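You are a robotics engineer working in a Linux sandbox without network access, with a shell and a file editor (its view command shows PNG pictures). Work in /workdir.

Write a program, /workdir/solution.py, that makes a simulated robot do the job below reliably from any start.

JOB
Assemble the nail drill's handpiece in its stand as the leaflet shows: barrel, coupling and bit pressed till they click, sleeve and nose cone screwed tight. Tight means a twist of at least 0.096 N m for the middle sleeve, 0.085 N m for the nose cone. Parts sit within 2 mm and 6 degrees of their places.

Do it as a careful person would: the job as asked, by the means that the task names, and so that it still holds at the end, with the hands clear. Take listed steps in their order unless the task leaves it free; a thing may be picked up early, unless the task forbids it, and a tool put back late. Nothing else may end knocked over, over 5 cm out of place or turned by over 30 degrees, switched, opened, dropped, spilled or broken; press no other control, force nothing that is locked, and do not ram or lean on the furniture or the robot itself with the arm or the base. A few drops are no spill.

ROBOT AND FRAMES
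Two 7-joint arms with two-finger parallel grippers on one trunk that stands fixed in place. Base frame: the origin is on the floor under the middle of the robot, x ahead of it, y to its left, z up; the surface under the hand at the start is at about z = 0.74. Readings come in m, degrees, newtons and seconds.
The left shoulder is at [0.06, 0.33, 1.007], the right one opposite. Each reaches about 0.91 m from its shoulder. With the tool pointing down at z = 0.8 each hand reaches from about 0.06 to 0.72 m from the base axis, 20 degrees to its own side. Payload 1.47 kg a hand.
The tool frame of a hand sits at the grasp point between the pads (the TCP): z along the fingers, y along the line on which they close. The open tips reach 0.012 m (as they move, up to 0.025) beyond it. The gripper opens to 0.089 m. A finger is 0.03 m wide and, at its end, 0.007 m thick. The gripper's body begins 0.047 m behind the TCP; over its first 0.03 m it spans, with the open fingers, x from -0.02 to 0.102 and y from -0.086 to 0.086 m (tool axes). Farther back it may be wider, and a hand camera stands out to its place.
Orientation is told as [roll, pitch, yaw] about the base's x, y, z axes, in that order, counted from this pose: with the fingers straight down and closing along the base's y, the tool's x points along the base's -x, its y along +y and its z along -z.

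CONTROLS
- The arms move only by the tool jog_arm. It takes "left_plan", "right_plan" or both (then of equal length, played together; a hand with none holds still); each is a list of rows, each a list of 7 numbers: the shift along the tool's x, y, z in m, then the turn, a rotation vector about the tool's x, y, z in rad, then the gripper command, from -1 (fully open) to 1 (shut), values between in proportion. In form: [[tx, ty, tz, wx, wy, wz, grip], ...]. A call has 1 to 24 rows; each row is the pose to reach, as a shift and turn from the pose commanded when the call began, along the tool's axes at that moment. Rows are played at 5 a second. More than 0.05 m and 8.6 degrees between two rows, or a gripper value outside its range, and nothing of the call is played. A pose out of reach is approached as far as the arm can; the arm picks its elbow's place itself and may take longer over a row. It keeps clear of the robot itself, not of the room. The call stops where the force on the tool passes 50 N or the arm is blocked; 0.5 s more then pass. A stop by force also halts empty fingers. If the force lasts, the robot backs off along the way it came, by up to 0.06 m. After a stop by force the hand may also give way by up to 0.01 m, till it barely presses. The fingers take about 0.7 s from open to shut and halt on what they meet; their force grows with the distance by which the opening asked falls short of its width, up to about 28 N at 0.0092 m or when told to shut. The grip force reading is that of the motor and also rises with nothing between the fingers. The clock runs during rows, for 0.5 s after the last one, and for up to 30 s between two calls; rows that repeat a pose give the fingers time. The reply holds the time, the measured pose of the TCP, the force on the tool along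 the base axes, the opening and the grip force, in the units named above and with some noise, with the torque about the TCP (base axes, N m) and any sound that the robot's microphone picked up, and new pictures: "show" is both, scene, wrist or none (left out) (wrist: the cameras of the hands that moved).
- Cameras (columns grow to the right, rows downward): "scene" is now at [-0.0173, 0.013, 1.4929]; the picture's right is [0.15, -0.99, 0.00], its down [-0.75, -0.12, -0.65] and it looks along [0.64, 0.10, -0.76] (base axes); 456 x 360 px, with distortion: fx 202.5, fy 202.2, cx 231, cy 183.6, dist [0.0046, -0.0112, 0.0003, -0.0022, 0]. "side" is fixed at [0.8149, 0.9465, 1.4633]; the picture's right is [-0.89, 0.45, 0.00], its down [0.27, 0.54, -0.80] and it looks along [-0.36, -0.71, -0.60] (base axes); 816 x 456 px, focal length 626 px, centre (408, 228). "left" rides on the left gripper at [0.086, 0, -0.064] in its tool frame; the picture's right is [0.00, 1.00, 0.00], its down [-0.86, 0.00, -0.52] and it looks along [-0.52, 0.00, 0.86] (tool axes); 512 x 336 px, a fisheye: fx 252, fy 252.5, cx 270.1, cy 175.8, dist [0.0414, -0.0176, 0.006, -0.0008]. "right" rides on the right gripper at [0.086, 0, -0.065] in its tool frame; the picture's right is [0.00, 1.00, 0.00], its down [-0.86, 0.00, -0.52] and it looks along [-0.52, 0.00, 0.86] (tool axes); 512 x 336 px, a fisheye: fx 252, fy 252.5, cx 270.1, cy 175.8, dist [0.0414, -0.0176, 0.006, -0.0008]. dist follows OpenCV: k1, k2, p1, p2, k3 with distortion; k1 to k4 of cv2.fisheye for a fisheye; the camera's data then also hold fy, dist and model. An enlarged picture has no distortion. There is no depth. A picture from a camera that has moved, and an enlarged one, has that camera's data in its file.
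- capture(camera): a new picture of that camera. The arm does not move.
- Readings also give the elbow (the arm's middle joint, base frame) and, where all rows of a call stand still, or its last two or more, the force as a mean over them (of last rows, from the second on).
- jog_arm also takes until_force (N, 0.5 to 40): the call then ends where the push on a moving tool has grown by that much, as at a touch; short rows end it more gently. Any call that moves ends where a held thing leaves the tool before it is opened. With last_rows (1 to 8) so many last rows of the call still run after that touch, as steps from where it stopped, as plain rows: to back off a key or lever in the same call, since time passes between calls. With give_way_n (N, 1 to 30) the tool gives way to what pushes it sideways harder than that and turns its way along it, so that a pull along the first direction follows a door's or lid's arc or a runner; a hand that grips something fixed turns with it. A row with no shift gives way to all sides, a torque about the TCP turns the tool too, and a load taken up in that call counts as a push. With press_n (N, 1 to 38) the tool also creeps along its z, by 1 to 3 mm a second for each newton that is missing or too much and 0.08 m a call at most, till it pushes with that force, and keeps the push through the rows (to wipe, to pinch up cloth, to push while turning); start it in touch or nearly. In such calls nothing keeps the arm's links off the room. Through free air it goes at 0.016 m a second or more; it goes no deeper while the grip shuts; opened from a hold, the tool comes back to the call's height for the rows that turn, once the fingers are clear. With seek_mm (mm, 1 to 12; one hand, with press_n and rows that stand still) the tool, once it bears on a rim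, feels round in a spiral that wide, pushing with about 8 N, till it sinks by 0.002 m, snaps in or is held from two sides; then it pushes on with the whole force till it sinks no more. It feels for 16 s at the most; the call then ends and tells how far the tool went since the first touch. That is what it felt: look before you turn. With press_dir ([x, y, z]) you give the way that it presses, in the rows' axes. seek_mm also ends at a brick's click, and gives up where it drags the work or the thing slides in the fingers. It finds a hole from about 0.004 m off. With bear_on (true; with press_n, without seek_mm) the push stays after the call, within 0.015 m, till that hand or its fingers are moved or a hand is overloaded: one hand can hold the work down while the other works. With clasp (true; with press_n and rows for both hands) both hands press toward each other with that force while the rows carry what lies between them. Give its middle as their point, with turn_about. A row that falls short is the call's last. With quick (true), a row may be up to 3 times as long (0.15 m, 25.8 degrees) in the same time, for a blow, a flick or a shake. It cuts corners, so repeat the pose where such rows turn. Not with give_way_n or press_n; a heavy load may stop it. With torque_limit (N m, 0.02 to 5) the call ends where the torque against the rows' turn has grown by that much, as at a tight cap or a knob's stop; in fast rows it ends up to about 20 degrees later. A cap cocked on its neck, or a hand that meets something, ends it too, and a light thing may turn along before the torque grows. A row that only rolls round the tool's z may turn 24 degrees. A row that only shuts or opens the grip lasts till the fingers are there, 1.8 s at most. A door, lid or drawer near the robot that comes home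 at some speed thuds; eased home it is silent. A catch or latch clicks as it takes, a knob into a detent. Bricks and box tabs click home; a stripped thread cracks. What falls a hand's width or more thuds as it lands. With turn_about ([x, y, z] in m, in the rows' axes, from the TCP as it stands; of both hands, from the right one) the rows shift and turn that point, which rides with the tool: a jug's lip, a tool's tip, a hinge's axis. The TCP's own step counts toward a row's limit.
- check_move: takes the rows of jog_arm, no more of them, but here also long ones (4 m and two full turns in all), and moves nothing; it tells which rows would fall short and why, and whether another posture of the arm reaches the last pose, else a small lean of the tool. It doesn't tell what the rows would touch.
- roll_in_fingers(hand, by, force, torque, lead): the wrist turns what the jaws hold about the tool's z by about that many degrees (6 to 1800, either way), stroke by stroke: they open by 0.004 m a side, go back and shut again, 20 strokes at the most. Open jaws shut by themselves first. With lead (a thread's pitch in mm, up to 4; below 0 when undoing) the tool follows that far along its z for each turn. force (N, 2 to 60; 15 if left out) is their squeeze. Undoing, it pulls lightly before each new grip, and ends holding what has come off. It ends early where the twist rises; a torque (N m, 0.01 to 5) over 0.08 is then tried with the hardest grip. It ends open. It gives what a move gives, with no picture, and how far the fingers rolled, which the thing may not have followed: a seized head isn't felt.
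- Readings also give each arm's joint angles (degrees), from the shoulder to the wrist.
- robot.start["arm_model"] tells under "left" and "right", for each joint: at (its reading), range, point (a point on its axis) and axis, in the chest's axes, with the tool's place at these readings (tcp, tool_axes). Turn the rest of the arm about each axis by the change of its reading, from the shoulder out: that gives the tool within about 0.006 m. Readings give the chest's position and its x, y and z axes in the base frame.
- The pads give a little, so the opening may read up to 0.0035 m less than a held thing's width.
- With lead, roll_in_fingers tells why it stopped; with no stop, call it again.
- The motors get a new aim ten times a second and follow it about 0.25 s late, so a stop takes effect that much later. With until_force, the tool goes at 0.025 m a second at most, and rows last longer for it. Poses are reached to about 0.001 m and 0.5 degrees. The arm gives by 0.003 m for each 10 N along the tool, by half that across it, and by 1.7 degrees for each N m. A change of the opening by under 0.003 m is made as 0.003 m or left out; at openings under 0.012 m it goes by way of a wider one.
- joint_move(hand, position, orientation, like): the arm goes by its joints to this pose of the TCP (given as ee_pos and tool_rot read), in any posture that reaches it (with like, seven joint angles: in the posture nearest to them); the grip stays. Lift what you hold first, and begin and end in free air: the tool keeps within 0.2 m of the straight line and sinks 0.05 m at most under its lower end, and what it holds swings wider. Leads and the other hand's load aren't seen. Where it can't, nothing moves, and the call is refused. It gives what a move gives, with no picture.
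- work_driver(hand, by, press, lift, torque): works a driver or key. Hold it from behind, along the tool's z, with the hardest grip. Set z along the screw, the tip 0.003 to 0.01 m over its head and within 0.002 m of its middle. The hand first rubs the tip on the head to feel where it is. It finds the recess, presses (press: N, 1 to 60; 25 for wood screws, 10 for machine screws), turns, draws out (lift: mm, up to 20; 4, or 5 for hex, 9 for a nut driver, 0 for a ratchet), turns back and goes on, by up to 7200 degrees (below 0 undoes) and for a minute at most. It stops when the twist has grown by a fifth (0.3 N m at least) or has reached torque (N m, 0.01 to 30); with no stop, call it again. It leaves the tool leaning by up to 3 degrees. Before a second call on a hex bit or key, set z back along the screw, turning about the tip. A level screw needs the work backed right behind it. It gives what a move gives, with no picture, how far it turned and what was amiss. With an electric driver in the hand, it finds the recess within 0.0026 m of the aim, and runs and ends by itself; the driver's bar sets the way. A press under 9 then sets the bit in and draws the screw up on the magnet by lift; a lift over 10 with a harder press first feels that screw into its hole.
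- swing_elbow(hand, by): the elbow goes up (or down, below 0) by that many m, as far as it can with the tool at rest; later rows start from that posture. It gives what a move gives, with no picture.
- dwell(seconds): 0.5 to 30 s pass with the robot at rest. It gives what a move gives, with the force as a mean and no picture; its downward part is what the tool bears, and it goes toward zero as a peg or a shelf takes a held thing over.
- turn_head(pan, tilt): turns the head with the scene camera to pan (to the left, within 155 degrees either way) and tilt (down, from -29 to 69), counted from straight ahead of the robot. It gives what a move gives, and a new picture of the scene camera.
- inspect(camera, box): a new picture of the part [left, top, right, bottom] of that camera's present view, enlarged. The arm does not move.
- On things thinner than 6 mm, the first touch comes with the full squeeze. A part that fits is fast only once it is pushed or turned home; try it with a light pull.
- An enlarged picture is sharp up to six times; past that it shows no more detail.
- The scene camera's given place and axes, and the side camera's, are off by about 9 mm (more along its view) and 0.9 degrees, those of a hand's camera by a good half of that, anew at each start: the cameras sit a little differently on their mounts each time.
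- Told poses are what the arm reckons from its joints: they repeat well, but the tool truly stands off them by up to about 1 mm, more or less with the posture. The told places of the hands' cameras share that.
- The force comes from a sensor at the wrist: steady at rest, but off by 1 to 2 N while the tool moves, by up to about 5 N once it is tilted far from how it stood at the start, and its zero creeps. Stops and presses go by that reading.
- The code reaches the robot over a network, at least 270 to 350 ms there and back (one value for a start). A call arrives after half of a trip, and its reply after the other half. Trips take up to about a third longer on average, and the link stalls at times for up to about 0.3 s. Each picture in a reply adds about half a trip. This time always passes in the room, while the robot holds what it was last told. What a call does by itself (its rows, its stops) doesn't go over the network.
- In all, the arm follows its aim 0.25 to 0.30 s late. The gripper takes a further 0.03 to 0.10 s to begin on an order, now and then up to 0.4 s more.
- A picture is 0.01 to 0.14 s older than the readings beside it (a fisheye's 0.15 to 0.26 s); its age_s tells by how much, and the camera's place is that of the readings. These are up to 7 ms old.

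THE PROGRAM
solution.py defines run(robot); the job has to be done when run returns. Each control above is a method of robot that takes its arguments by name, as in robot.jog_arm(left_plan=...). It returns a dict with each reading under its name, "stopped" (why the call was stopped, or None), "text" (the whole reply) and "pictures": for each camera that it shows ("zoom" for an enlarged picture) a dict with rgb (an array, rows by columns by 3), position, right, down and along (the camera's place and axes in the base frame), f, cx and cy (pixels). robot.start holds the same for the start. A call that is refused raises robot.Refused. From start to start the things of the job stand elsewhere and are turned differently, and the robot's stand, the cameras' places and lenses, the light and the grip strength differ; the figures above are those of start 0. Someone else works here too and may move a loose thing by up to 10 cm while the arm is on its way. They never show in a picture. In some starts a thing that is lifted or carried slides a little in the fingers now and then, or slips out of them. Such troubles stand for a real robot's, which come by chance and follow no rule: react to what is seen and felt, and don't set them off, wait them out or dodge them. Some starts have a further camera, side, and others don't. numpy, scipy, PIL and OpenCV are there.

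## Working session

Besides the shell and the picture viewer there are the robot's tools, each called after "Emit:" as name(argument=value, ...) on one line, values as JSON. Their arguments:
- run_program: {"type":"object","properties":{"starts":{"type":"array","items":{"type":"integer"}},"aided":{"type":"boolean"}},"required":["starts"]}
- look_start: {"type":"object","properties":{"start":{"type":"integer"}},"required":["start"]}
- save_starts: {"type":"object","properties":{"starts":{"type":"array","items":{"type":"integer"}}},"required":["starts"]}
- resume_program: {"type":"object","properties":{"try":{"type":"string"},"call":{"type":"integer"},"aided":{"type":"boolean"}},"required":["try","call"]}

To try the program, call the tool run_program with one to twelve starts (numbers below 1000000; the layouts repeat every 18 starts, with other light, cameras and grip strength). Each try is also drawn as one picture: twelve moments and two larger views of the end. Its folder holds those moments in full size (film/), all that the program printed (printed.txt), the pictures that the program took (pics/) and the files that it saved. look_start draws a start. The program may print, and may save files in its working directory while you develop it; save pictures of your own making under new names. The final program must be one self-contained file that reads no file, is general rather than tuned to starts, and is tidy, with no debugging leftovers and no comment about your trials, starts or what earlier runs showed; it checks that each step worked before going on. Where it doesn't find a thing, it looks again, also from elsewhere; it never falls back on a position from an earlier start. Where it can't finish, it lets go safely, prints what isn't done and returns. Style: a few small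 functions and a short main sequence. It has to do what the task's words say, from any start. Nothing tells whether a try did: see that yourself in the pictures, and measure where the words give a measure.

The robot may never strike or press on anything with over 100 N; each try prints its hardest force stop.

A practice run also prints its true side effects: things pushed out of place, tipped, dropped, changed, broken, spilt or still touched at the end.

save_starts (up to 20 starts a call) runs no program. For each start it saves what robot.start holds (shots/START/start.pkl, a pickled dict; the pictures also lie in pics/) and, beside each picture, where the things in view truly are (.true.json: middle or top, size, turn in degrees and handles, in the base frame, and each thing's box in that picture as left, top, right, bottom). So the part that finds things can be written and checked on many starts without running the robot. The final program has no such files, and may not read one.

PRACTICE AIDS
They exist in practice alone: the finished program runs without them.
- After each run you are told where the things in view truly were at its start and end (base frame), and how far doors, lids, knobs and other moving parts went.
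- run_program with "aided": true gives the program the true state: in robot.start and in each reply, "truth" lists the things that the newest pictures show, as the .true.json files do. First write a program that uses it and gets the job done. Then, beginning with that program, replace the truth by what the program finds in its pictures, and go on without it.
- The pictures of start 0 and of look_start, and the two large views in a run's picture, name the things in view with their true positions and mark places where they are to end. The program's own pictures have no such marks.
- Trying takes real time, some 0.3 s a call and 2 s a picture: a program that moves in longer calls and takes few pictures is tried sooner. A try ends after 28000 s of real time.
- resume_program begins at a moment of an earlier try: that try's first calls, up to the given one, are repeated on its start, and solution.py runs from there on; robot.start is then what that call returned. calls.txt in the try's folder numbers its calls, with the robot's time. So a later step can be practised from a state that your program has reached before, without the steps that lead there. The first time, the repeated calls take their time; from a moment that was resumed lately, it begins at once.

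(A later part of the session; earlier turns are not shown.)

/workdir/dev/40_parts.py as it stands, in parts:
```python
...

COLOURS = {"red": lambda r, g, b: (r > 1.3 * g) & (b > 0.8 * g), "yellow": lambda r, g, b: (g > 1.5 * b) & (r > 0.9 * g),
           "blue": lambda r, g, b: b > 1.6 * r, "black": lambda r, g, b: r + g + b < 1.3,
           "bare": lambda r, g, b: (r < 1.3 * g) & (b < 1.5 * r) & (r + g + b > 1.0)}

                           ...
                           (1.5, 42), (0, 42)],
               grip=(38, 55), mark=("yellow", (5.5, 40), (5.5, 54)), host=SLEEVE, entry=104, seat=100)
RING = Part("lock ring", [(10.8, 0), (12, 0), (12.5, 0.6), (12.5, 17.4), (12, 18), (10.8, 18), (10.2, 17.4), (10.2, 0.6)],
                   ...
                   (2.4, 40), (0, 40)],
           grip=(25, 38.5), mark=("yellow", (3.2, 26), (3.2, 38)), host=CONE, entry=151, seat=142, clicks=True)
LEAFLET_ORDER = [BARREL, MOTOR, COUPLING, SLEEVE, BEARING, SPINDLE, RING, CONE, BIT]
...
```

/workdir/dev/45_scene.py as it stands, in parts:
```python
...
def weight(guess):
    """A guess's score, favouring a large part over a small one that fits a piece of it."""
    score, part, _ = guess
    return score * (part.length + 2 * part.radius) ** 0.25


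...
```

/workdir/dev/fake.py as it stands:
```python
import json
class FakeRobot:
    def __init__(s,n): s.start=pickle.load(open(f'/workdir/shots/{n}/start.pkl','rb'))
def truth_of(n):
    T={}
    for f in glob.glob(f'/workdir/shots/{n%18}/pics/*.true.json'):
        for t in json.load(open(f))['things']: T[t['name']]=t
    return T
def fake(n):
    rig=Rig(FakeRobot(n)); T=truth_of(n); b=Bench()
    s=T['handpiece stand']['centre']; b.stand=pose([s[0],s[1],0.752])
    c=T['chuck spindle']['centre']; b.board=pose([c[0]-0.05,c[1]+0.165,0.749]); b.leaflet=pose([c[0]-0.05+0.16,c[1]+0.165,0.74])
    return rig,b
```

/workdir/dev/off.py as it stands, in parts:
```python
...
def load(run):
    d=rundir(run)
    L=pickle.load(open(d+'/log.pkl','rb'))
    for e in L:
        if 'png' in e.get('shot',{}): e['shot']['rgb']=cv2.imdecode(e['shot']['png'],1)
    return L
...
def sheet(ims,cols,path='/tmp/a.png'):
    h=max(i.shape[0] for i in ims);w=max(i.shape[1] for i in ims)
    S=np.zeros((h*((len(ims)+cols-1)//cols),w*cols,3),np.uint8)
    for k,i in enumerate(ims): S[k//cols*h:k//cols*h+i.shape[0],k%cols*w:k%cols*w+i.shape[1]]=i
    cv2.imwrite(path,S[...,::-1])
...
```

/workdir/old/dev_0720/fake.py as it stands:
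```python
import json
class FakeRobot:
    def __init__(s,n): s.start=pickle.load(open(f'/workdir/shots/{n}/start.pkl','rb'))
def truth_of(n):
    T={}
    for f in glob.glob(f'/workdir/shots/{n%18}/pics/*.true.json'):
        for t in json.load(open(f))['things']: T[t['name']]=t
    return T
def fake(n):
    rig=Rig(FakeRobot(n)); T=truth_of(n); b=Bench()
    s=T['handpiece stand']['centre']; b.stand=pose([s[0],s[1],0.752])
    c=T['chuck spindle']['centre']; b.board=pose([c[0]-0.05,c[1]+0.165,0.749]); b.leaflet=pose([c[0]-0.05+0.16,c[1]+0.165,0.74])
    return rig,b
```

```bash
cd /workdir; cat dev/60_grasp.py dev/70_handling.py dev/80_assembly.py
```

```text
# ---------------------------------------------------------------- grasps

def grasps(part, slants):
    """Ways to take a part between the pads: tool poses in the part's frame, the kind of each (its slant to the
    part's axis and the camera's side), and a cost that is low for a long hold well inside the pads."""
    found, tip = [], fingertip(2 * part.radius)
    heights = np.arange(*part.grip, 0.25 * MM)
    for kind, (slant, roll) in enumerate(itertools.product(slants, (0, 180))):
        axes = turn([0, 1, 0], 180 - slant) @ turn(UP, roll)
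        step = np.clip(part.length / 16, 0.7 * MM, 3 * MM)
        for height, depth in grid(np.arange(part.grip[0] - 9 * MM, part.grip[1] + 11 * MM, step), [2.5, 4, 6, 9, 13] if slant else [0]):
            tool = pose([0, 0, height]) @ axes @ pose([0, 0, depth * MM - tip])
            x, _, z = apply(inverse(tool), np.outer(heights, UP)).T
            inside = np.minimum.reduce([15 * MM - abs(x), tip - z, z - tip + 36 * MM, (tip - z + 12.6 * MM - abs(x)) / 1.41])
            hold = 0.25 * MM * (inside > 0.7 * MM).sum()
            if hold >= min(7 * MM, 0.4 * (part.grip[1] - part.grip[0])) and inside.max() > 2.4 * MM:
                hidden = max(0.0, 8 * MM - heights[inside > 0].min())
                cost = 8 * MM / min(hold, 22 * MM) + 2 * MM / min(inside.max(), 7 * MM) + 90 * hidden + slant / 150
                found.append((tool, kind, cost))
    return [np.array(column) for column in zip(*found)]


def hand_room(tools, opening, solids, near):
    """The clearance of the fingers at many tool poses near one point, and that of the rest of the hand, less a margin."""
    close = [solid for solid in solids if solid.distance(near) < 0.11]
    fingers = finger_balls(opening)
    return np.minimum(clearance(close, apply(tools, fingers[:, :3]), fingers[:, 3]),
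                      clearance(solids, apply(tools, HAND_BALLS[:, :3]), HAND_BALLS[:, 3]) - 6 * MM)


def spins(where, azimuths):
    """The same body of revolution, turned about its axis."""
    return np.array([where @ turn(UP, azimuth) for azimuth in azimuths])


def plan_grasp(arm, bench, part, docks, slack, slants, dock_cost=None):
    """The cheapest grasp that suits both where the part lies and one of the docks, the poses in which it may be put
    down. Gives the cost, the tool's pose and posture for picking, and the opening to come with."""
    where, solids, width = bench.loose[part], bench.solids(without=part), part.width
    relations, kinds, costs = grasps(part, slants)
    room = hand_room(pose(slack * UP) @ docks[0] @ relations, width + 3 * MM, solids, docks[0][:3, 3])
    costs = costs + np.where(room > 0.7 * MM, 1.5 * MM / np.clip(room, 0.7 * MM, 4 * MM), np.inf)
    options = []
    for kind in np.unique(kinds[np.isfinite(costs)]):
        usable = np.flatnonzero((kinds == kind) & np.isfinite(costs))
        goals = docks @ relations[usable[costs[usable].argmin()]]
        strain = arm.chain.postures(goals, solids)[1] + (dock_cost(arm, goals) if dock_cost else 0)
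        docking = strain[hand_room(goals, width, solids, docks[0][:3, 3]) > -slack].min(initial=np.inf)
        for spin in spins(along(where[:3, 3], where[:3, 2], UP + [0.01, 0, 0]), range(0, 360, 10)) if docking < np.inf else []:
            tools = spin @ relations[usable]
            if tools[0, 2, 2] < -0.25:
                rooms = np.array([hand_room(tools, width + 2 * gap, solids, where[:3, 3]) for gap in (2 * MM, 4.5 * MM)])
                totals = np.where(rooms > 0.8 * MM, costs[usable] + 3 * MM / np.clip(rooms, 0.8 * MM, 4 * MM) + [[0.8], [0]], np.inf)
                wide, best = np.unravel_index(totals.argmin(), totals.shape)
                options.append((totals.min() + 0.5 * docking, tools[best], width + (4 * MM, 9 * MM)[wide]))
    options = [option for option in options if option[0] < np.inf]
    if not options:
        return np.inf, None, None, None
    totals, tools, openings = (np.array(column) for column in zip(*options))
    joints, strain = arm.chain.postures(tools, solids)
    totals += 0.5 * strain + 0.3 * RANDOM.random(len(totals))
    for best in np.argsort(totals)[:np.isfinite(totals).sum()]:
        way = tools[best] @ np.array([pose([0, 0, -back]) for back in (0.005, 0.012, 0.025, 0.04, 0.06)])
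        if hand_room(way, openings[best], solids, where[:3, 3]).min() > 0.5 * MM:
            return totals[best], tools[best], joints[best], openings[best]
    return np.inf, None, None, None


def sprawl(arm, tools):
    """A cost for tool poses over the stack that is low where the hand leaves the other one a view across it."""
    wanted = heading(180 - arm.side * 50)
    return 4 * (tools[:, :3, 1] @ wanted) ** 2 + 1 - (tools[:, :3, :3] @ [0.3, 0, -1]) @ wanted


def docks_at(place):
    return spins(pose(place), range(0, 360, 15))


def free_spot(bench, part):
    """A clear place on the table in front of the board that both hands reach."""
    spots = apply(bench.board, grid(np.arange(-0.22, -0.149, 0.02), np.arange(-0.2, 0.21, 0.02), [0.02]))
    others = [solid for other, where in bench.loose.items() if other is not part for solid in other.solids(where)]
    costs = norm(spots[:, :2] - [0.45, 0], axis=1) - 5 * np.minimum(clearance(others, spots[:, None], 0), 0.09)
    return np.r_[spots[costs.argmin(), :2], bench.table]


def plan_pick(rig, bench, part):
    """The arm and the grasp for taking a part to the stack or, where none suits both ends of that way, for laying it
    on a free spot. Gives the docks on that spot too, or None."""
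    spot, slants = free_spot(bench, part), (0, 15, 30, 45, 60, 70, 80, 90)
    lying = np.array([resting(part, axis, spot) for axis in map(heading, (180, 150, 210, 120, 240))])
    lying = np.array([along(where[:3, 3], where[:3, 2], -UP) @ turn(UP, spin) for spin in (0, -25, 25) for where in lying])
    routes = [(0, None, (docks_at(bench.on_axis(part.seat)), part.slack, slants, sprawl)),
              (6, lying, (lying, 0, (45, 60, 75, 90, 105, 120, 135)))]
    best = (np.inf,)
    for extra, docks, terms in routes:
        for arm in rig.arms if best[0] > extra + 3 else []:
            cost, *grasp = plan_grasp(arm, bench, part, *terms)
            say('  plan', arm.name, extra, cost)
            if cost + extra < best[0]:
                best = (cost + extra, arm, grasp, docks)
    if best[0] == np.inf:
        bench.lose(part, part.middle(bench.loose[part]))
        raise Trouble(f"no way was found to take the {part.name}")
    return best[1:]


# ---------------------------------------------------------------- picking and carrying

def take_hold(arm, part, where):
    """Notes how a part sits in the hand: the pads have centred it."""
    held = inverse(arm.tool) @ where
    middle, axis = part.middle(held) * [1, 0, 1], unit(held[:3, 2] * [1, 0, 1])
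    arm.held = along(middle - axis * part.length / 2, axis, UP + [1e-3, 0, 0])
    arm.load = np.array([[*apply(arm.held, [0, 0, z]), r] for r, z0, z1 in part.bands
                         for z in np.linspace(min(z0 + r / 2, z1), max(z1 - r / 2, z0), 4)])
    arm.source = arm.tool @ arm.held


def pick(arm, bench, part, tool, joints, opening):
    """Takes a part up, after a last look at whether it is still there."""
    TAG[0] = 'pick ' + part.name
    where, above = bench.loose[part], tool @ pose([0, 0, -0.06])
    park(arm.other, bench)
    arm.travel(above, arm.chain.solve(above[None], joints[None])[0][0], bench.solids())
    arm.jog(opening=opening)
    blinds = hand_solids(arm.tool, arm.opening) + bench.solids(without=part)
    view = arm.picture(part.middle(where), part.length + 0.03)
    seen, score = fit(part, where, [view], 0.0015, 1.5, 0.0003, blinds)
    say('  last look', score, (part.middle(seen) - part.middle(where)) * 1e3, angle(seen[:3, 2], where[:3, 2]))
    DEBUG([view], [(part, seen)], blinds)
    bench.lose(part, part.middle(where))
    if score < 0.25:
        raise Trouble(f"the {part.name} is not where it was")
    tool = seen @ inverse(where) @ tool
    blocked = arm.jog(tool @ pose([0, 0, -0.025]), pace=0.005, until_force=8)["stopped"]
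    blocked = blocked or arm.jog(tool, pace=0.003, until_force=6)["stopped"]
    say('  at grasp', (inverse(tool) @ arm.tool)[:3, 3] * 1e3, arm.reading('contact_force'), blocked)
    if norm((arm.tool - tool)[:3, 3]) < 2 * MM:
        arm.jog(opening=0, hold=1)
    say('  closed', arm.opening, arm.reading('finger_force'), arm.reading('contact_force'))
    if not -3.5 * MM < arm.opening - part.width < 2 * MM:
        arm.jog(opening=opening)
        arm.jog(above, pace=0.01)
        raise Trouble(f"the fingers missed the {part.name}")
    take_hold(arm, part, seen)
    arm.jog(arm.shifted(0.025 * UP), pace=0.004)
    arm.jog(arm.shifted(0.04 * UP), pace=0.015)
    say('  lifted', arm.opening, arm.reading('contact_force'))


def let_go(arm, part):
    """Opens the fingers a little and draws the hand away."""
    arm.held, arm.load = None, np.zeros((0, 4))
    arm.jog(opening=part.width + 8 * MM, hold=1)
    arm.jog(pose(0.05 * UP) @ arm.tool @ pose([0, 0, -0.015]), pace=0.012)


def put_down(arm, bench, part, docks):
    """Sets the held part down in the easiest of several poses."""
    goals = docks @ inverse(arm.held)
    low = hand_room(goals, part.width, bench.solids(), docks[0][:3, 3]) < -MM
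    goal = goals[arm.reach(pose(0.04 * UP) @ goals, bench.solids(), 3 * goals[:, 2, 2] + 50 * low, room=0.005)]
    arm.jog(pose(-2 * MM * UP) @ goal, pace=0.002, until_force=5)
    say('  put down', (arm.tool - goal)[:3, 3] * 1e3, arm.reading('contact_force'))
    bench.lose(part, part.middle(arm.tool @ arm.held))
    let_go(arm, part)


def fetch(rig, bench, part):
    """Takes a part up in a grasp that suits the stack, by way of the table if need be, and gives the arm that has it."""
    for _ in range(3):
        if part not in bench.loose:
            search(rig, bench, [part])
        if part not in bench.loose:
            break
        arm, grasp, docks = plan_pick(rig, bench, part)
        say('  grasp', arm.name, grasp[2], (inverse(bench.loose[part]) @ grasp[0])[:3, 2:].T.round(3), 'direct' if docks is None else 'staged')
        pick(arm, bench, part, *grasp)
        if docks is None:
            return arm
        put_down(arm, bench, part, docks)
    raise Trouble(f"the {part.name} could not be fetched")


def free_hands(rig, bench, part):
    """Puts a part that is still held back where it came from, or notes where it slipped out."""
    for arm in rig.arms:
        if arm.held is not None and arm.opening > 1.2 * MM:
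            with contextlib.suppress(Trouble):
                put_down(arm, bench, part, arm.source[None])
        if arm.held is not None and arm.opening < 1.2 * MM:
            bench.lose(part, part.middle(arm.tool @ arm.held))
            arm.held, arm.load = None, np.zeros((0, 4))


# ---------------------------------------------------------------- work at the stack

def upright_at(arm, place):
    """The tool's pose that stands the held part upright on a place, with the least turn."""
    return along(place, UP, (arm.tool @ arm.held)[:3, 0]) @ inverse(arm.held)


def foot_height(arm, bench):
    return (arm.tool @ arm.held - bench.stand)[2, 3]


def watch(arm, bench, height, across=None):
    """Points a hand's camera at the stack from its own side and low down, as nearly as may be along a direction."""
    offsets = grid(range(0, 101, 10), (10, 18, 28))
    directions = np.array([heading(180 - arm.side * azimuth, elevation) for azimuth, elevation in offsets])
    costs = offsets[:, 1] / 25 + (2 * RANDOM.random(len(offsets)) if across is None else 6 * (1 - (directions @ across) ** 2))
    aim(arm, bench, bench.on_axis(height), directions, 0.22, costs)


def register(view, bench, host, blinds):
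    """Shifts a view's camera till the mouth of a fitted part shows where it is reckoned to be; gives the score."""
    where, (right, down, ahead) = pose(bench.on_axis(bench.fitted[host])), view.camera[:3, :3].T
    mouth, blinds = apply(where, [0, 0, host.length]), blinds + bench.stack(without=host)
    spread = [[*1.5 * MM * right, 0, 0, 0], [*1.5 * MM * down, 0, 0, 0], [0, 0, 0, *ahead * (0.025 if host is MOTOR else 0.005)]]
    seen, score = align(lambda at, eye: host.outline(at, eye, blinds), where, mouth, [view], spread, rounds=15)
    say('    register', host.name, score, (apply(seen, [0, 0, host.length]) - mouth) * 1e3)
    if score > 0.15:
        view.camera = pose(mouth - apply(seen, [0, 0, host.length])) @ view.camera
    return score


def observe(arm, bench, part, doubt):
    """Measures, in a picture from each hand, how the held part hangs over its host, and tells by how much that differs
    from what was reckoned. It may have slid between the pads by about the doubt."""
    where, hand = arm.tool @ arm.held, hand_solids(arm.tool, arm.opening)
    low, high = min(bench.fitted[part.host] + part.host.length - 0.03, part.entry), foot_height(arm, bench) + part.length + 0.01
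    views = [each.picture(bench.on_axis((low + high) / 2), high - low) for each in (arm, arm.other)]
    if max([register(view, bench, part.host, hand + part.solids(where)) for view in views]) < 0.2:
        DEBUG(views, [(part, where), (part.host, pose(bench.on_axis(bench.fitted[part.host])))], hand)
        raise Trouble(f"the {part.host.name} is not where it was")
    blinds, (x, y, z) = hand + bench.stack(), arm.tool[:3, :3].T
    results = []
    for slide in (MM, doubt, doubt):
        spread = [[*slide * x, 0, 0, 0], [*MM * y, 0, 0, 0], [*slide * z, 0, 0, 0], [0, 0, 0, *25 * slide * y],
                  [0, 0, 0, *0.02 * unit(np.cross(y, where[:3, 2]))]]
        results.append(align(lambda at, eye: part.outline(at, eye, blinds), where, part.middle(where), views, spread, rounds=18))
    seen, score = max(results, key=lambda result: result[1])
    say('  held', (seen - where)[:3, 3] * 1e3, 'tilt', angle(seen[:3, 2], UP), 'score', [round(r[1], 2) for r in results], 'off', (seen - bench.stand)[:2, 3] * 1e3)
    DEBUG(views, [(part, seen), (part.host, pose(bench.on_axis(bench.fitted[part.host])))], hand)
    if score < 0.2:
        raise Trouble(f"the {part.name} was not made out in the fingers")
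    arm.held = inverse(arm.tool) @ seen
    return norm(apply(seen, [[0, 0, 0], [0, 0, 0.03]]) - apply(where, [[0, 0, 0], [0, 0, 0.03]]), axis=1).max()


def line_up(arm, bench, part):
    """Stands the held part upright just over the stack, till the pictures agree that it is there."""
    observe(arm, bench, part, 4 * MM)
    for _ in range(3):
        arm.jog(upright_at(arm, bench.on_axis(bench.top() + 4 * MM)), pace=0.005)
        if observe(arm, bench, part, 2 * MM) < 1.2 * MM:
            return


def insert(arm, bench, part):
    """Brings the held part over the stack, lowers it into its host and lets go; tells whether it clicked."""
    TAG[0] = 'insert ' + part.name
    goals = docks_at(bench.on_axis(bench.top() + 0.014)) @ inverse(arm.held)
    seated = hand_room(pose((part.seat + part.slack - bench.top() - 0.014) * UP) @ goals, part.width, bench.solids(), bench.on_axis(0.1))
    reachable = arm.chain.postures(pose((part.seat - bench.top() - 0.014) * UP) @ goals, bench.solids())[1] < np.inf
    arm.reach(goals, bench.solids(), sprawl(arm, goals) + 9 * (seated < -MM) + 9 * ~reachable, room=MM)
    watch(arm.other, bench, bench.top(), arm.tool[:3, 1])
    clicks = arm.rig.clicks
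    for attempt in range(4):
        line_up(arm, bench, part)
        arm.jog(upright_at(arm, bench.on_axis(bench.top() + 2 * MM)), upright_at(arm, bench.on_axis(part.seat - 2 * MM)),
                pace=0.0016, until_force=7)
        say('  lowered to', foot_height(arm, bench) * 1e3, arm.reading('contact_force'))
        if foot_height(arm, bench) < part.entry:
            break
        arm.jog(upright_at(arm, bench.on_axis(bench.top() + 6 * MM)), pace=0.005)
    else:
        raise Trouble(f"the {part.name} does not go in")
    if part.clicks and arm.rig.clicks == clicks:
        arm.jog(upright_at(arm, bench.on_axis(part.seat - 7 * MM)), pace=0.001, until_force=22)
        say('  pushed to', foot_height(arm, bench) * 1e3, arm.reading('contact_force'))
    bench.fitted[part] = max(part.seat, foot_height(arm, bench))
    let_go(arm, part)
    return arm.rig.clicks > clicks


def measure(arm, bench, part):
    """Finds, with a camera that watches the stack, how far a part that was put on it stands over its seat."""
    TAG[0] = 'measure ' + part.name
    for _ in range(3):
        blinds = hand_solids(arm.other.tool, arm.other.opening)
        low, high = bench.fitted[part.host] + part.host.length - 0.04, bench.fitted[part] + part.length + 0.015
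        view = arm.picture(bench.on_axis((low + high) / 2), high - low)
        register(view, bench, part.host, blinds)
        blinds += bench.stack(without=part)
        where, score = max((fit(part, pose(bench.on_axis(height)), [view], 0.0004, 1.5, 0.002, blinds, rounds=18)
                            for height in (part.seat, part.seat + 4 * MM, bench.fitted[part])), key=lambda result: result[1])
        say('  measured', (where - bench.stand)[:3, 3] * 1e3, 'tilt', angle(where[:3, 2], UP), score); tell_truth(part, STAND)
        DEBUG([view], [(part, where), (part.host, pose(bench.on_axis(bench.fitted[part.host])))], blinds)
        if score > 0.25:
            bench.fitted[part] = (where - bench.stand)[2, 3]
            return bench.fitted[part] - part.seat
        watch(arm, bench, bench.top())
    bench.lose(part, bench.on_axis(0))
    raise Trouble(f"the {part.name} is not on the stack")


def over_stack(rig, bench, part, opening):
    """Brings the hand that reaches best straight over the topmost part. Gives its arm, and the tool's pose that has
    the fingertips level with that part's foot."""
    TAG[0] = 'over ' + part.name
    where, rise = pose(bench.on_axis(bench.fitted[part])), bench.top() - bench.fitted[part] + 0.03
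    goals = spins(pose((rise + fingertip(opening)) * UP) @ where @ pose(axes=TOOL_DOWN), range(0, 360, 30))
    arm = min(rig.arms, key=lambda each: each.chain.postures(goals, bench.solids())[1].min())
    park(arm.other, bench)
    goal = goals[arm.reach(goals, bench.solids(), room=0.01)]
    arm.jog(opening=max(opening, 0.03))
    views, blinds = [], bench.stack(without=part)
    for spin in (-90 * np.sign(arm.joints[6] * arm.chain.forward(arm.joints[None])[2][0, 6] @ goal[:3, 2]), 0):
        arm.jog(goal @ turn(UP, spin))
        views.append(arm.picture(part.middle(where), part.length + 0.04))
        views[-1].ignored = views[-1].cover(hand_solids(arm.tool, arm.opening), MM)
    seen, score = fit(part, where, views, 0.0015, 0, 0.001, blinds, rounds=18)
    say('  over', arm.name, (seen - where)[:3, 3] * 1e3, score, np.degrees(arm.joints[6])); DEBUG(views, [(part, seen)], blinds)
    if score < 0.2:
        raise Trouble(f"the {part.name} was not made out from above")
    arm.jog(opening=opening)
    return arm, pose((seen - where)[:3, 3] - rise * UP) @ goal


def press(rig, bench, part):
    """Pushes a part down with a fingertip, harder and harder, till it clicks; gives the arm and whether it did."""
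    arm, goal = over_stack(rig, bench, part, 0.0)
    goal = goal @ pose([0, 3.5 * MM if part is BIT else 0, -part.length])
    clicks, unloaded = rig.clicks, arm.reading("contact_force")[2]
    arm.jog(pose(6 * MM * UP) @ goal, pace=0.01)
    arm.jog(pose(-3 * MM * UP) @ goal, pace=0.001, until_force=4)
    for _ in range(25):
        say('    press', (arm.tool - goal)[2, 3] * 1e3, arm.reading('contact_force'))
        if rig.clicks > clicks or arm.reading("contact_force")[2] - unloaded > (37 if part.clicks else 8):
            break
        arm.jog(arm.shifted(-1.3 * MM * UP))
    arm.jog(pose(0.03 * UP) @ goal, pace=0.01)
    return arm, rig.clicks > clicks


def screw(rig, bench, part, back_first):
    """Turns a part down its thread till the twist is well over what it needs; gives the arm and whether it got there."""
    arm, goal = over_stack(rig, bench, part, part.width + 9 * MM)
    goal = pose(max(part.grip[0] + 1.5 * MM, part.grip[1] - 0.016) * UP) @ goal
    arm.jog(pose(0.012 * UP) @ goal, goal, pace=0.004, until_force=6)
    if back_first:
        rig.call("roll_in_fingers", hand=arm.name, by=-360, force=40, lead=-PITCH)
    for _ in range(3):
        stopped = rig.call("roll_in_fingers", hand=arm.name, by=900, force=20, torque=1.35 * part.tight, lead=PITCH)["stopped"]
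        say('    rolled', (arm.tool - goal)[:3, 3] * 1e3, arm.reading('contact_force'))
        if stopped:
            break
    arm.jog(opening=part.width + 8 * MM)
    arm.jog(arm.shifted((bench.top() - bench.fitted[part] + 0.02) * UP), pace=0.012)
    return arm, "torque" in (stopped or "")


def assemble(rig, bench, part):
    """Puts a part in its place and makes it fast, going over a step again where it did not work."""
    fast, turned = False, False
    for attempt in range(9):
        try:
            if attempt in (3, 6) and part not in bench.fitted:
                get_bearings(rig, bench)
            if part not in bench.fitted:
                arm = fetch(rig, bench, part)
                fast = insert(arm, bench, part)
                if abs(measure(arm.other, bench, part)) < TOLERANCE and (fast or not (part.clicks or part.tight)):
                    return True
            arm, done = screw(rig, bench, part, turned) if part.tight else press(rig, bench, part)
            fast, turned = done or (fast and part.clicks), True
            watch(arm, bench, bench.top())
            if abs(measure(arm, bench, part)) < TOLERANCE and (fast or not (part.clicks or part.tight)):
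                return True
            raise Trouble(f"the {part.name} is not home")
        except Trouble as trouble:
            print(f"Trouble: {trouble}.")
            say('TROUBLE', trouble); tell_truth(part)
            free_hands(rig, bench, part)
    return False


def run(robot):
    rig, bench, undone = Rig(robot), Bench(), list(LEAFLET_ORDER)
    try:
        get_bearings(rig, bench)
        search(rig, bench, undone)
        checkpoint('searched', rig, bench)
        while undone and assemble(rig, bench, undone[0]):
            bench.fitted[undone[0]] = undone[0].seat
            checkpoint('done ' + undone[0].name, rig, bench)
            undone.pop(0)
    except Trouble as trouble:
        print(f"Trouble: {trouble}.")
    for arm in rig.arms:
        with contextlib.suppress(Trouble):
            park(arm, bench)
    print("Not fitted: " + ", ".join(part.name for part in undone) if undone else "The handpiece is assembled.")
```

```bash
cd /workdir; cat /tmp/t5.py; cat dev/off.py; ls runs
```

```text
exec(open('/workdir/dev/off.py').read())
exec(open('/workdir/dev/fake.py').read())
N={v:k for k,v in LONG.items()}
for r in sys.argv[1:]:
    L=load(r); rig,b,_=state(r,'*bearings'); T=truth_of(int(r[3:])); TRUTH.update(T)
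    for i,e in enumerate(L):
        if e['tag']=='survey' and e['n']<125:
            v=view_of(e); P=lumps(v,b,hand_solids(e['tools'][e['cam']],e['widths'][e['cam']]))
            out=[]
            for s,p in P:
                d={SIZES[k]:norm(p[:2]-t['centre'][:2]) for k,t in T.items() if k in SIZES and 'stand' not in k}; k=min(d,key=d.get)
                if s>0.25 or (d[k]<0.02 and k in('cone','ring','coupling')): out.append('%s%.2f'%(k+' ' if d[k]<0.04 else '-',s))
            print(r,'survey',*out)
        if e['tag']!='examine' or e['n']>135 or L[i+1]['tag']!='second': continue
        v,w=view_of(e),view_of(L[i+1]); place=v.ground(b.table+0.018)[256,256]; t=time.time()
        known=[s for s in b.things()[1:] if s not in b.clutter]
        if clearance([s for p,u in b.loose.items() for s in p.solids(u)],place[None,None],0)[0]<0.008: continue
        v.ignored=v.cover(known,MM); w.ignored=w.cover(known,MM)
        found=[g for p in LEAFLET_ORDER for g in guesses(b,p,v,place)]; g=max(found,key=weight)
        s,p,u=confirmed(b,found,[v,w]); err=norm(p.middle(u)-T[N[p]]['centre'])*1e3
        alt=max([f[0] for f in confirmed.tried if f[1] is not p]+[0]); flip=max([f[0] for f in confirmed.tried[-4:] if f[2][:3,2]@u[:3,2]<0]+[0])
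        print(r,e['n'],'%-8s %.2f -> %-8s %.2f alt %.2f flip %.2f err %.1f %ds'%(g[1].name[:8],g[0],p.name[:8],s,alt,flip,err,time.time()-t),'' if err<3 else '<<<<')
        if s>(0.4 if p in b.loose else 0.3): b.loose[p]=u
import sys,glob,pickle,time,os
os.environ["OMP_NUM_THREADS"]=os.environ["OPENBLAS_NUM_THREADS"]="1"
NOLOG=1
def say(*a): print(*[np.round(x,4).tolist() if isinstance(x,(np.ndarray,float)) else x for x in a])
for _f in sorted(glob.glob('/workdir/dev/[1-8][0-9]_*.py')): exec(compile(open(_f).read(),_f,'exec'))
np.set_printoptions(precision=4,suppress=True,linewidth=200)
def rundir(run):
    r,_,st=str(run).partition('.')
    return glob.glob(f'/workdir/runs/{int(r):03d}_start{st or "*"}')[0]
def load(run):
    d=rundir(run)
    L=pickle.load(open(d+'/log.pkl','rb'))
    for e in L:
        if 'png' in e.get('shot',{}): e['shot']['rgb']=cv2.imdecode(e['shot']['png'],1)
    return L
def view_of(e,mount=None):
    if e['cam']=='scene': return View(e['shot'])
    T=e['tools'][e['cam']]; m=e['mount'] if mount is None else mount
    v=View(e['shot'],T@m@inverse(T)); v.tool=T
    if e.get('white') is not None: v.white=e['white']
    return v
def draw(v,items,scale=1,crop=None,col=(0,255,0)):
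    im=cv2.resize(v.rgb.astype(np.uint8),None,fx=scale,fy=scale,interpolation=cv2.INTER_CUBIC).copy()
    for pts in items:
        if len(pts)==0: continue
        for u in (v.pixels(pts)+0.5)*scale-0.5:
            if 0<=u[0]<im.shape[1]-1 and 0<=u[1]<im.shape[0]-1: im[int(round(u[1])),int(round(u[0]))]=col
    return im
def sheet(ims,cols,path='/tmp/a.png'):
    h=max(i.shape[0] for i in ims);w=max(i.shape[1] for i in ims)
    S=np.zeros((h*((len(ims)+cols-1)//cols),w*cols,3),np.uint8)
    for k,i in enumerate(ims): S[k//cols*h:k//cols*h+i.shape[0],k%cols*w:k%cols*w+i.shape[1]]=i
    cv2.imwrite(path,S[...,::-1])
def circle_map(pairs,rs,zs,half=None):
    "pairs: (view, where)"
    out=0
    for v,W in pairs:
        loc=apply(inverse(W),v.eye); f=np.arctan2(loc[1],loc[0])
        a=f+(np.linspace(-1.45,1.45,40) if half else np.linspace(0,2*np.pi,72,endpoint=False))
        Z,R,A=np.meshgrid(zs,rs,a,indexing='ij')
        P=np.stack([R*np.cos(A),R*np.sin(A),Z],-1).reshape(len(zs),-1,3); Q=np.stack([R*np.cos(A+1e-3),R*np.sin(A+1e-3),Z],-1).reshape(len(zs),-1,3)
        u=v.pixels(apply(W,P)); d=unit(v.pixels(apply(W,Q))-u+1e-12)
        E=sample(v.edges(0),u); s=E[...,0]*(d[...,1]**2-d[...,0]**2)-2*E[...,1]*d[...,0]*d[...,1]
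        out=out+s.reshape(len(zs),len(rs),-1).mean(2)
    return out/len(pairs)
def peaks(M,rs,zs,n=14,thr=0.1):
    D=cv2.dilate(M.astype(np.float32),np.ones((7,7))); i,j=np.where((M.astype(np.float32)>=D)&(M>thr)); o=np.argsort(-M[i,j])[:n]
    return sorted([(round(float(rs[j[k]])*1e3,2),round(float(zs[i[k]])*1e3,2),round(float(M[i[k],j[k]]),2)) for k in o],key=lambda t:t[1])
def score(S,W,v,count=700,blur=0):
    P,D=S.outline(W,v.eye,count=count)
    return (Match(v,P,D,W[:3,3]).sums(np.zeros((1,6)))[0],len(P)) if len(P) else (0,0)
def refine_profile(make,params,pairs,fixed=(),iters=4,steps=(0.8,0.4,0.2,0.1),shift=0.0008,tilt=0.5):
    "make(params)->section"
    params=dict(params)
    def total(p):
        S=Shape(*make(**p)); r=np.array([score(S,W,v) for v,W in pairs]); return r[:,0].sum()/r[:,1].sum()
    for it in range(iters):
        S=Shape(*make(**params)); pairs[:]=[(v,fit(S,W,[v],shift,tilt,rounds=18,tries=500)[0]) for v,W in pairs]
        best=total(params)
        for k in params:
            if k in fixed: continue
            for st in steps[min(it,len(steps)-2):]:
                for sg in (1,-1):
                    p=dict(params); p[k]=round(p[k]+sg*st,3); s=total(p)
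                    if s>best: best,params=s,p; break
    print(round(best,3),make(**params))
    return params
def state(run,call):
    global STATE
    d=rundir(run)
    STATE=open(glob.glob(f'{d}/cp_{call if isinstance(call,str) else "%03d_"%call}*')[0]).read()
    return restore(None)
_say=say
exec(compile(open('/workdir/dev/hooks.py').read(),'hooks','exec'))
say=_say

def bench_of(L):
    b=Bench(); ok=read_scene(view_of(L[0]),b); assert ok
    return b

def saved_bench(n):
    b=Bench(); b.table,b.stand,b.board,b.leaflet,c=pickle.load(open(f'/tmp/b{n}.pkl','rb')); b.clutter=[Solid(w,*h) for w,h in c]; return b
def whites(L,b):
    W={}
    for e in L:
        if e['tag']=='calib': W.setdefault(e['cam'],[]).append(unit(np.median(view_of(e).colours(apply(b.stand,rings([(0.035,0.015),(0.045,0.015)],40))),0))*3**.5)
    W={k:np.median(v,0) for k,v in W.items()}
    for e in L: e['white']=W.get(e['cam'])
    return W
002_start0
003_start0
004_start0
005_start2
006_start1
007_start1
008_start1
009_start1
010_start1
011_start1
012_start1
013_start1
014_start18
014_start20
014_start21
014_start22
014_start23
014_start24
015_start0
015_start1
015_start10
015_start11
015_start12
015_start7
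015_start8
015_start9
```

View /workdir/start0/pics/000_side.png

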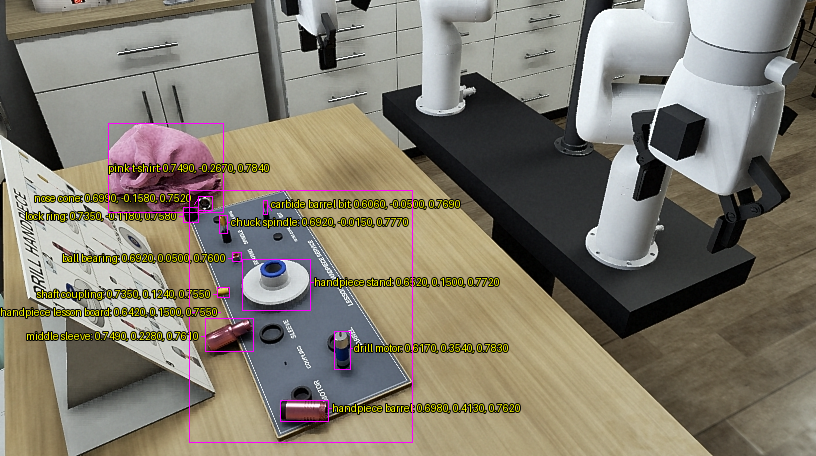

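```bash
cd /workdir; python3 - <<'E'
import re
p='dev/40_parts.py'; s=open(p).read()
s=s.replace('''COLOURS = {"red": lambda r, g, b: (r > 1.3 * g) & (b > 0.8 * g), "yellow": lambda r, g, b: (g > 1.5 * b) & (r > 0.9 * g),
           "blue": lambda r, g, b: b > 1.6 * r, "black": lambda r, g, b: r + g + b < 1.3,
           "bare": lambda r, g, b: (r < 1.3 * g) & (b < 1.5 * r) & (r + g + b > 1.0)}''',
'''COLOURS = {"red": lambda r, g, b: (r > 1.3 * g) & (b > 0.8 * g), "blue": lambda r, g, b: b > 1.6 * r,
           "yellow": lambda r, g, b: (g > 1.85 * b) & (r > 0.9 * g) & (r < 1.27 * g),
           "brass": lambda r, g, b: (g > 1.6 * b) & (r > 1.13 * g), "black": lambda r, g, b: r + g + b < 1.3,
           "bare": lambda r, g, b: (r < 1.3 * g) & (b < 1.5 * r) & (r + g + b > 1.0)}''')
s=s.replace('mark=("yellow", (5.5, 40)','mark=("brass", (5.5, 40)').replace('mark=("yellow", (3.2, 26)','mark=("brass", (3.2, 26)')
open(p,'w').write(s)
s=open('/tmp/t5.py').read()
s=s.replace("'%-8s %.2f -> %-8s %.2f alt","'%-8s %.2f w%.3f -> %-8s %.2f w%.3f alt").replace("g[1].name[:8],g[0],p.name[:8],s,alt","g[1].name[:8],g[0],weight(g),p.name[:8],s,weight((s,p,u)),alt").replace("if s>(0.4 if p in b.loose else 0.3)","if weight((s,p,u))>(0.17 if p in b.loose else 0.11)").replace("print(r,'survey',*out)","pass")
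open('/tmp/t5.py','w').write(s)
E
(python3 /tmp/t5.py 15.0 15.1 15.7 15.8 > /tmp/o1 2>&1 & python3 /tmp/t5.py 15.9 15.10 15.11 15.12 > /tmp/o2 2>&1; wait); cat /tmp/o1 /tmp/o2
```

```text
15.0 44 nose con 0.34 w0.162 -> nose con 0.40 w0.191 alt 0.20 flip 0.11 err 0.6 8s 
15.0 50 lock rin 0.57 w0.262 -> lock rin 0.43 w0.197 alt 0.35 flip 0.43 err 1.8 7s 
15.0 66 spindle  0.49 w0.252 -> coupling 0.45 w0.188 alt 0.27 flip 0.44 err 0.7 7s 
15.0 76 motor    0.47 w0.258 -> motor    0.40 w0.218 alt 0.16 flip 0.32 err 1.5 7s 
15.0 82 barrel   0.38 w0.205 -> barrel   0.41 w0.220 alt 0.16 flip 0.19 err 1.5 8s 
15.0 88 middle s 0.50 w0.274 -> middle s 0.46 w0.255 alt 0.22 flip 0.14 err 0.4 7s 
15.0 114 bearing  0.32 w0.124 -> motor    0.12 w0.065 alt 0.15 flip 0.12 err 293.6 7s <<<<
15.0 123 spindle  0.58 w0.295 -> spindle  0.55 w0.281 alt 0.13 flip 0.07 err 1.2 6s 
15.0 127 bit      0.58 w0.269 -> bit      0.51 w0.238 alt 0.13 flip 0.08 err 0.8 7s 
Traceback (most recent call last):
  File "/tmp/t5.py", line 5, in <module>
    L=load(r); rig,b,_=state(r,'*bearings'); T=truth_of(int(r[3:])); TRUTH.update(T)
                       ~~~~~^^^^^^^^^^^^^^^
  File "<string>", line 71, in state
IndexError: list index out of range
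15.9 48 nose con 0.42 w0.200 -> nose con 0.38 w0.182 alt 0.17 flip 0.04 err 0.4 7s 
15.9 58 lock rin 0.51 w0.234 -> lock rin 0.47 w0.215 alt 0.21 flip 0.47 err 1.0 7s 
15.9 69 barrel   0.45 w0.246 -> barrel   0.47 w0.256 alt 0.21 flip 0.21 err 1.1 7s 
15.9 77 middle s 0.60 w0.330 -> middle s 0.59 w0.328 alt 0.24 flip 0.12 err 0.8 8s 
15.9 85 coupling 0.63 w0.264 -> coupling 0.60 w0.249 alt 0.20 flip 0.58 err 0.4 8s 
15.9 93 motor    0.65 w0.353 -> motor    0.50 w0.271 alt 0.19 flip 0.42 err 0.9 7s 
15.9 97 spindle  0.41 w0.207 -> bearing  0.22 w0.085 alt 0.28 flip 0.21 err 293.1 7s <<<<
15.9 108 bearing  0.43 w0.165 -> nose con 0.21 w0.100 alt 0.22 flip 0.09 err 182.2 7s <<<<
15.9 116 spindle  0.57 w0.289 -> spindle  0.43 w0.219 alt 0.13 flip 0.06 err 1.3 7s 
15.9 120 bit      0.57 w0.263 -> bit      0.57 w0.265 alt 0.13 flip 0.03 err 1.1 6s 
15.10 49 lock rin 0.60 w0.272 -> lock rin 0.60 w0.275 alt 0.43 flip 0.60 err 1.2 5s 
15.10 62 middle s 0.40 w0.221 -> middle s 0.34 w0.190 alt 0.16 flip 0.11 err 0.7 5s 
15.10 66 motor    0.53 w0.288 -> motor    0.46 w0.249 alt 0.20 flip 0.36 err 0.5 6s 
15.10 75 coupling 0.56 w0.235 -> coupling 0.54 w0.225 alt 0.18 flip 0.51 err 1.4 6s 
15.10 84 barrel   0.47 w0.252 -> barrel   0.36 w0.194 alt 0.29 flip 0.20 err 0.9 5s 
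15.10 90 nose con 0.36 w0.176 -> nose con 0.32 w0.152 alt 0.16 flip 0.09 err 572.4 5s <<<<
15.10 103 bearing  0.45 w0.174 -> bearing  0.21 w0.081 alt 0.11 flip 0.18 err 16.4 5s <<<<
15.10 113 spindle  0.59 w0.301 -> spindle  0.47 w0.238 alt 0.21 flip 0.04 err 1.2 5s 
15.10 117 nose con 0.33 w0.160 -> nose con 0.28 w0.133 alt 0.14 flip 0.14 err 203.5 5s <<<<
15.10 125 bit      0.56 w0.261 -> bit      0.60 w0.280 alt 0.16 flip 0.09 err 1.1 5s 
15.10 132 nose con 0.32 w0.156 -> motor    0.16 w0.087 alt 0.16 flip 0.15 err 921.4 5s <<<<
15.11 48 lock rin 0.52 w0.237 -> lock rin 0.48 w0.217 alt 0.36 flip 0.48 err 1.7 6s 
15.11 54 bit      0.60 w0.280 -> bit      0.57 w0.266 alt 0.34 flip 0.04 err 1.2 5s 
15.11 70 middle s 0.44 w0.241 -> middle s 0.44 w0.245 alt 0.13 flip 0.12 err 1.1 5s 
15.11 76 nose con 0.16 w0.079 -> middle s 0.12 w0.065 alt 0.14 flip 0.07 err 80.8 5s <<<<
15.11 89 barrel   0.50 w0.270 -> barrel   0.44 w0.241 alt 0.18 flip 0.26 err 1.3 5s 
15.11 97 coupling 0.55 w0.228 -> coupling 0.45 w0.185 alt 0.17 flip 0.41 err 0.7 5s 
15.11 106 motor    0.56 w0.306 -> motor    0.45 w0.243 alt 0.18 flip 0.36 err 1.9 5s 
15.11 114 bearing  0.35 w0.137 -> bearing  0.30 w0.114 alt 0.13 flip 0.24 err 1.2 5s 
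15.11 122 spindle  0.55 w0.281 -> spindle  0.52 w0.264 alt 0.10 flip 0.05 err 1.5 5s 
15.12 46 barrel   0.27 w0.144 -> barrel   0.15 w0.080 alt 0.18 flip 0.09 err 629.2 5s <<<<
15.12 61 lock rin 0.53 w0.243 -> lock rin 0.44 w0.200 alt 0.20 flip 0.44 err 1.1 5s 
15.12 69 nose con 0.39 w0.188 -> nose con 0.35 w0.170 alt 0.17 flip 0.04 err 1.1 5s 
15.12 83 barrel   0.42 w0.227 -> barrel   0.47 w0.253 alt 0.30 flip 0.25 err 0.4 5s 
15.12 87 coupling 0.66 w0.273 -> coupling 0.66 w0.275 alt 0.17 flip 0.63 err 0.5 5s 
15.12 93 middle s 0.49 w0.270 -> middle s 0.57 w0.313 alt 0.29 flip 0.13 err 0.6 6s 
15.12 99 motor    0.66 w0.358 -> motor    0.54 w0.294 alt 0.17 flip 0.40 err 1.0 6s 
15.12 105 spindle  0.16 w0.080 -> nose con 0.13 w0.065 alt 0.09 flip 0.08 err 364.3 7s <<<<
15.12 116 bearing  0.35 w0.133 -> bearing  0.14 w0.055 alt 0.10 flip 0.13 err 9.8 7s <<<<
15.12 124 spindle  0.51 w0.260 -> spindle  0.33 w0.170 alt 0.14 flip 0.07 err 0.4 6s 
15.12 130 bit      0.55 w0.254 -> bit      0.46 w0.213 alt 0.11 flip 0.08 err 0.4 7s 
```

```bash
cd /workdir; cat > /tmp/v1.py <<'E'
exec(open('/workdir/dev/off.py').read())
ims=[]
for r,ns in (('15.0',[114]),('15.9',[97,108]),('15.10',[90,103,117]),('15.12',[116]),('15.11',[114])):
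    L=load(r)
    for i,e in enumerate(L):
        if e['n'] in ns:
            for k in (0,1):
                im=cv2.resize(L[i+k]['shot']['rgb'],(400,400),interpolation=cv2.INTER_AREA).copy(); cv2.putText(im,f"{r} {L[i+k]['n']}",(5,20),0,0.6,(255,255,0),2); ims.append(im)
sheet(ims,4)
E
rm -f /tmp/a.png; python3 /tmp/v1.py
```

```text
(no output)
```

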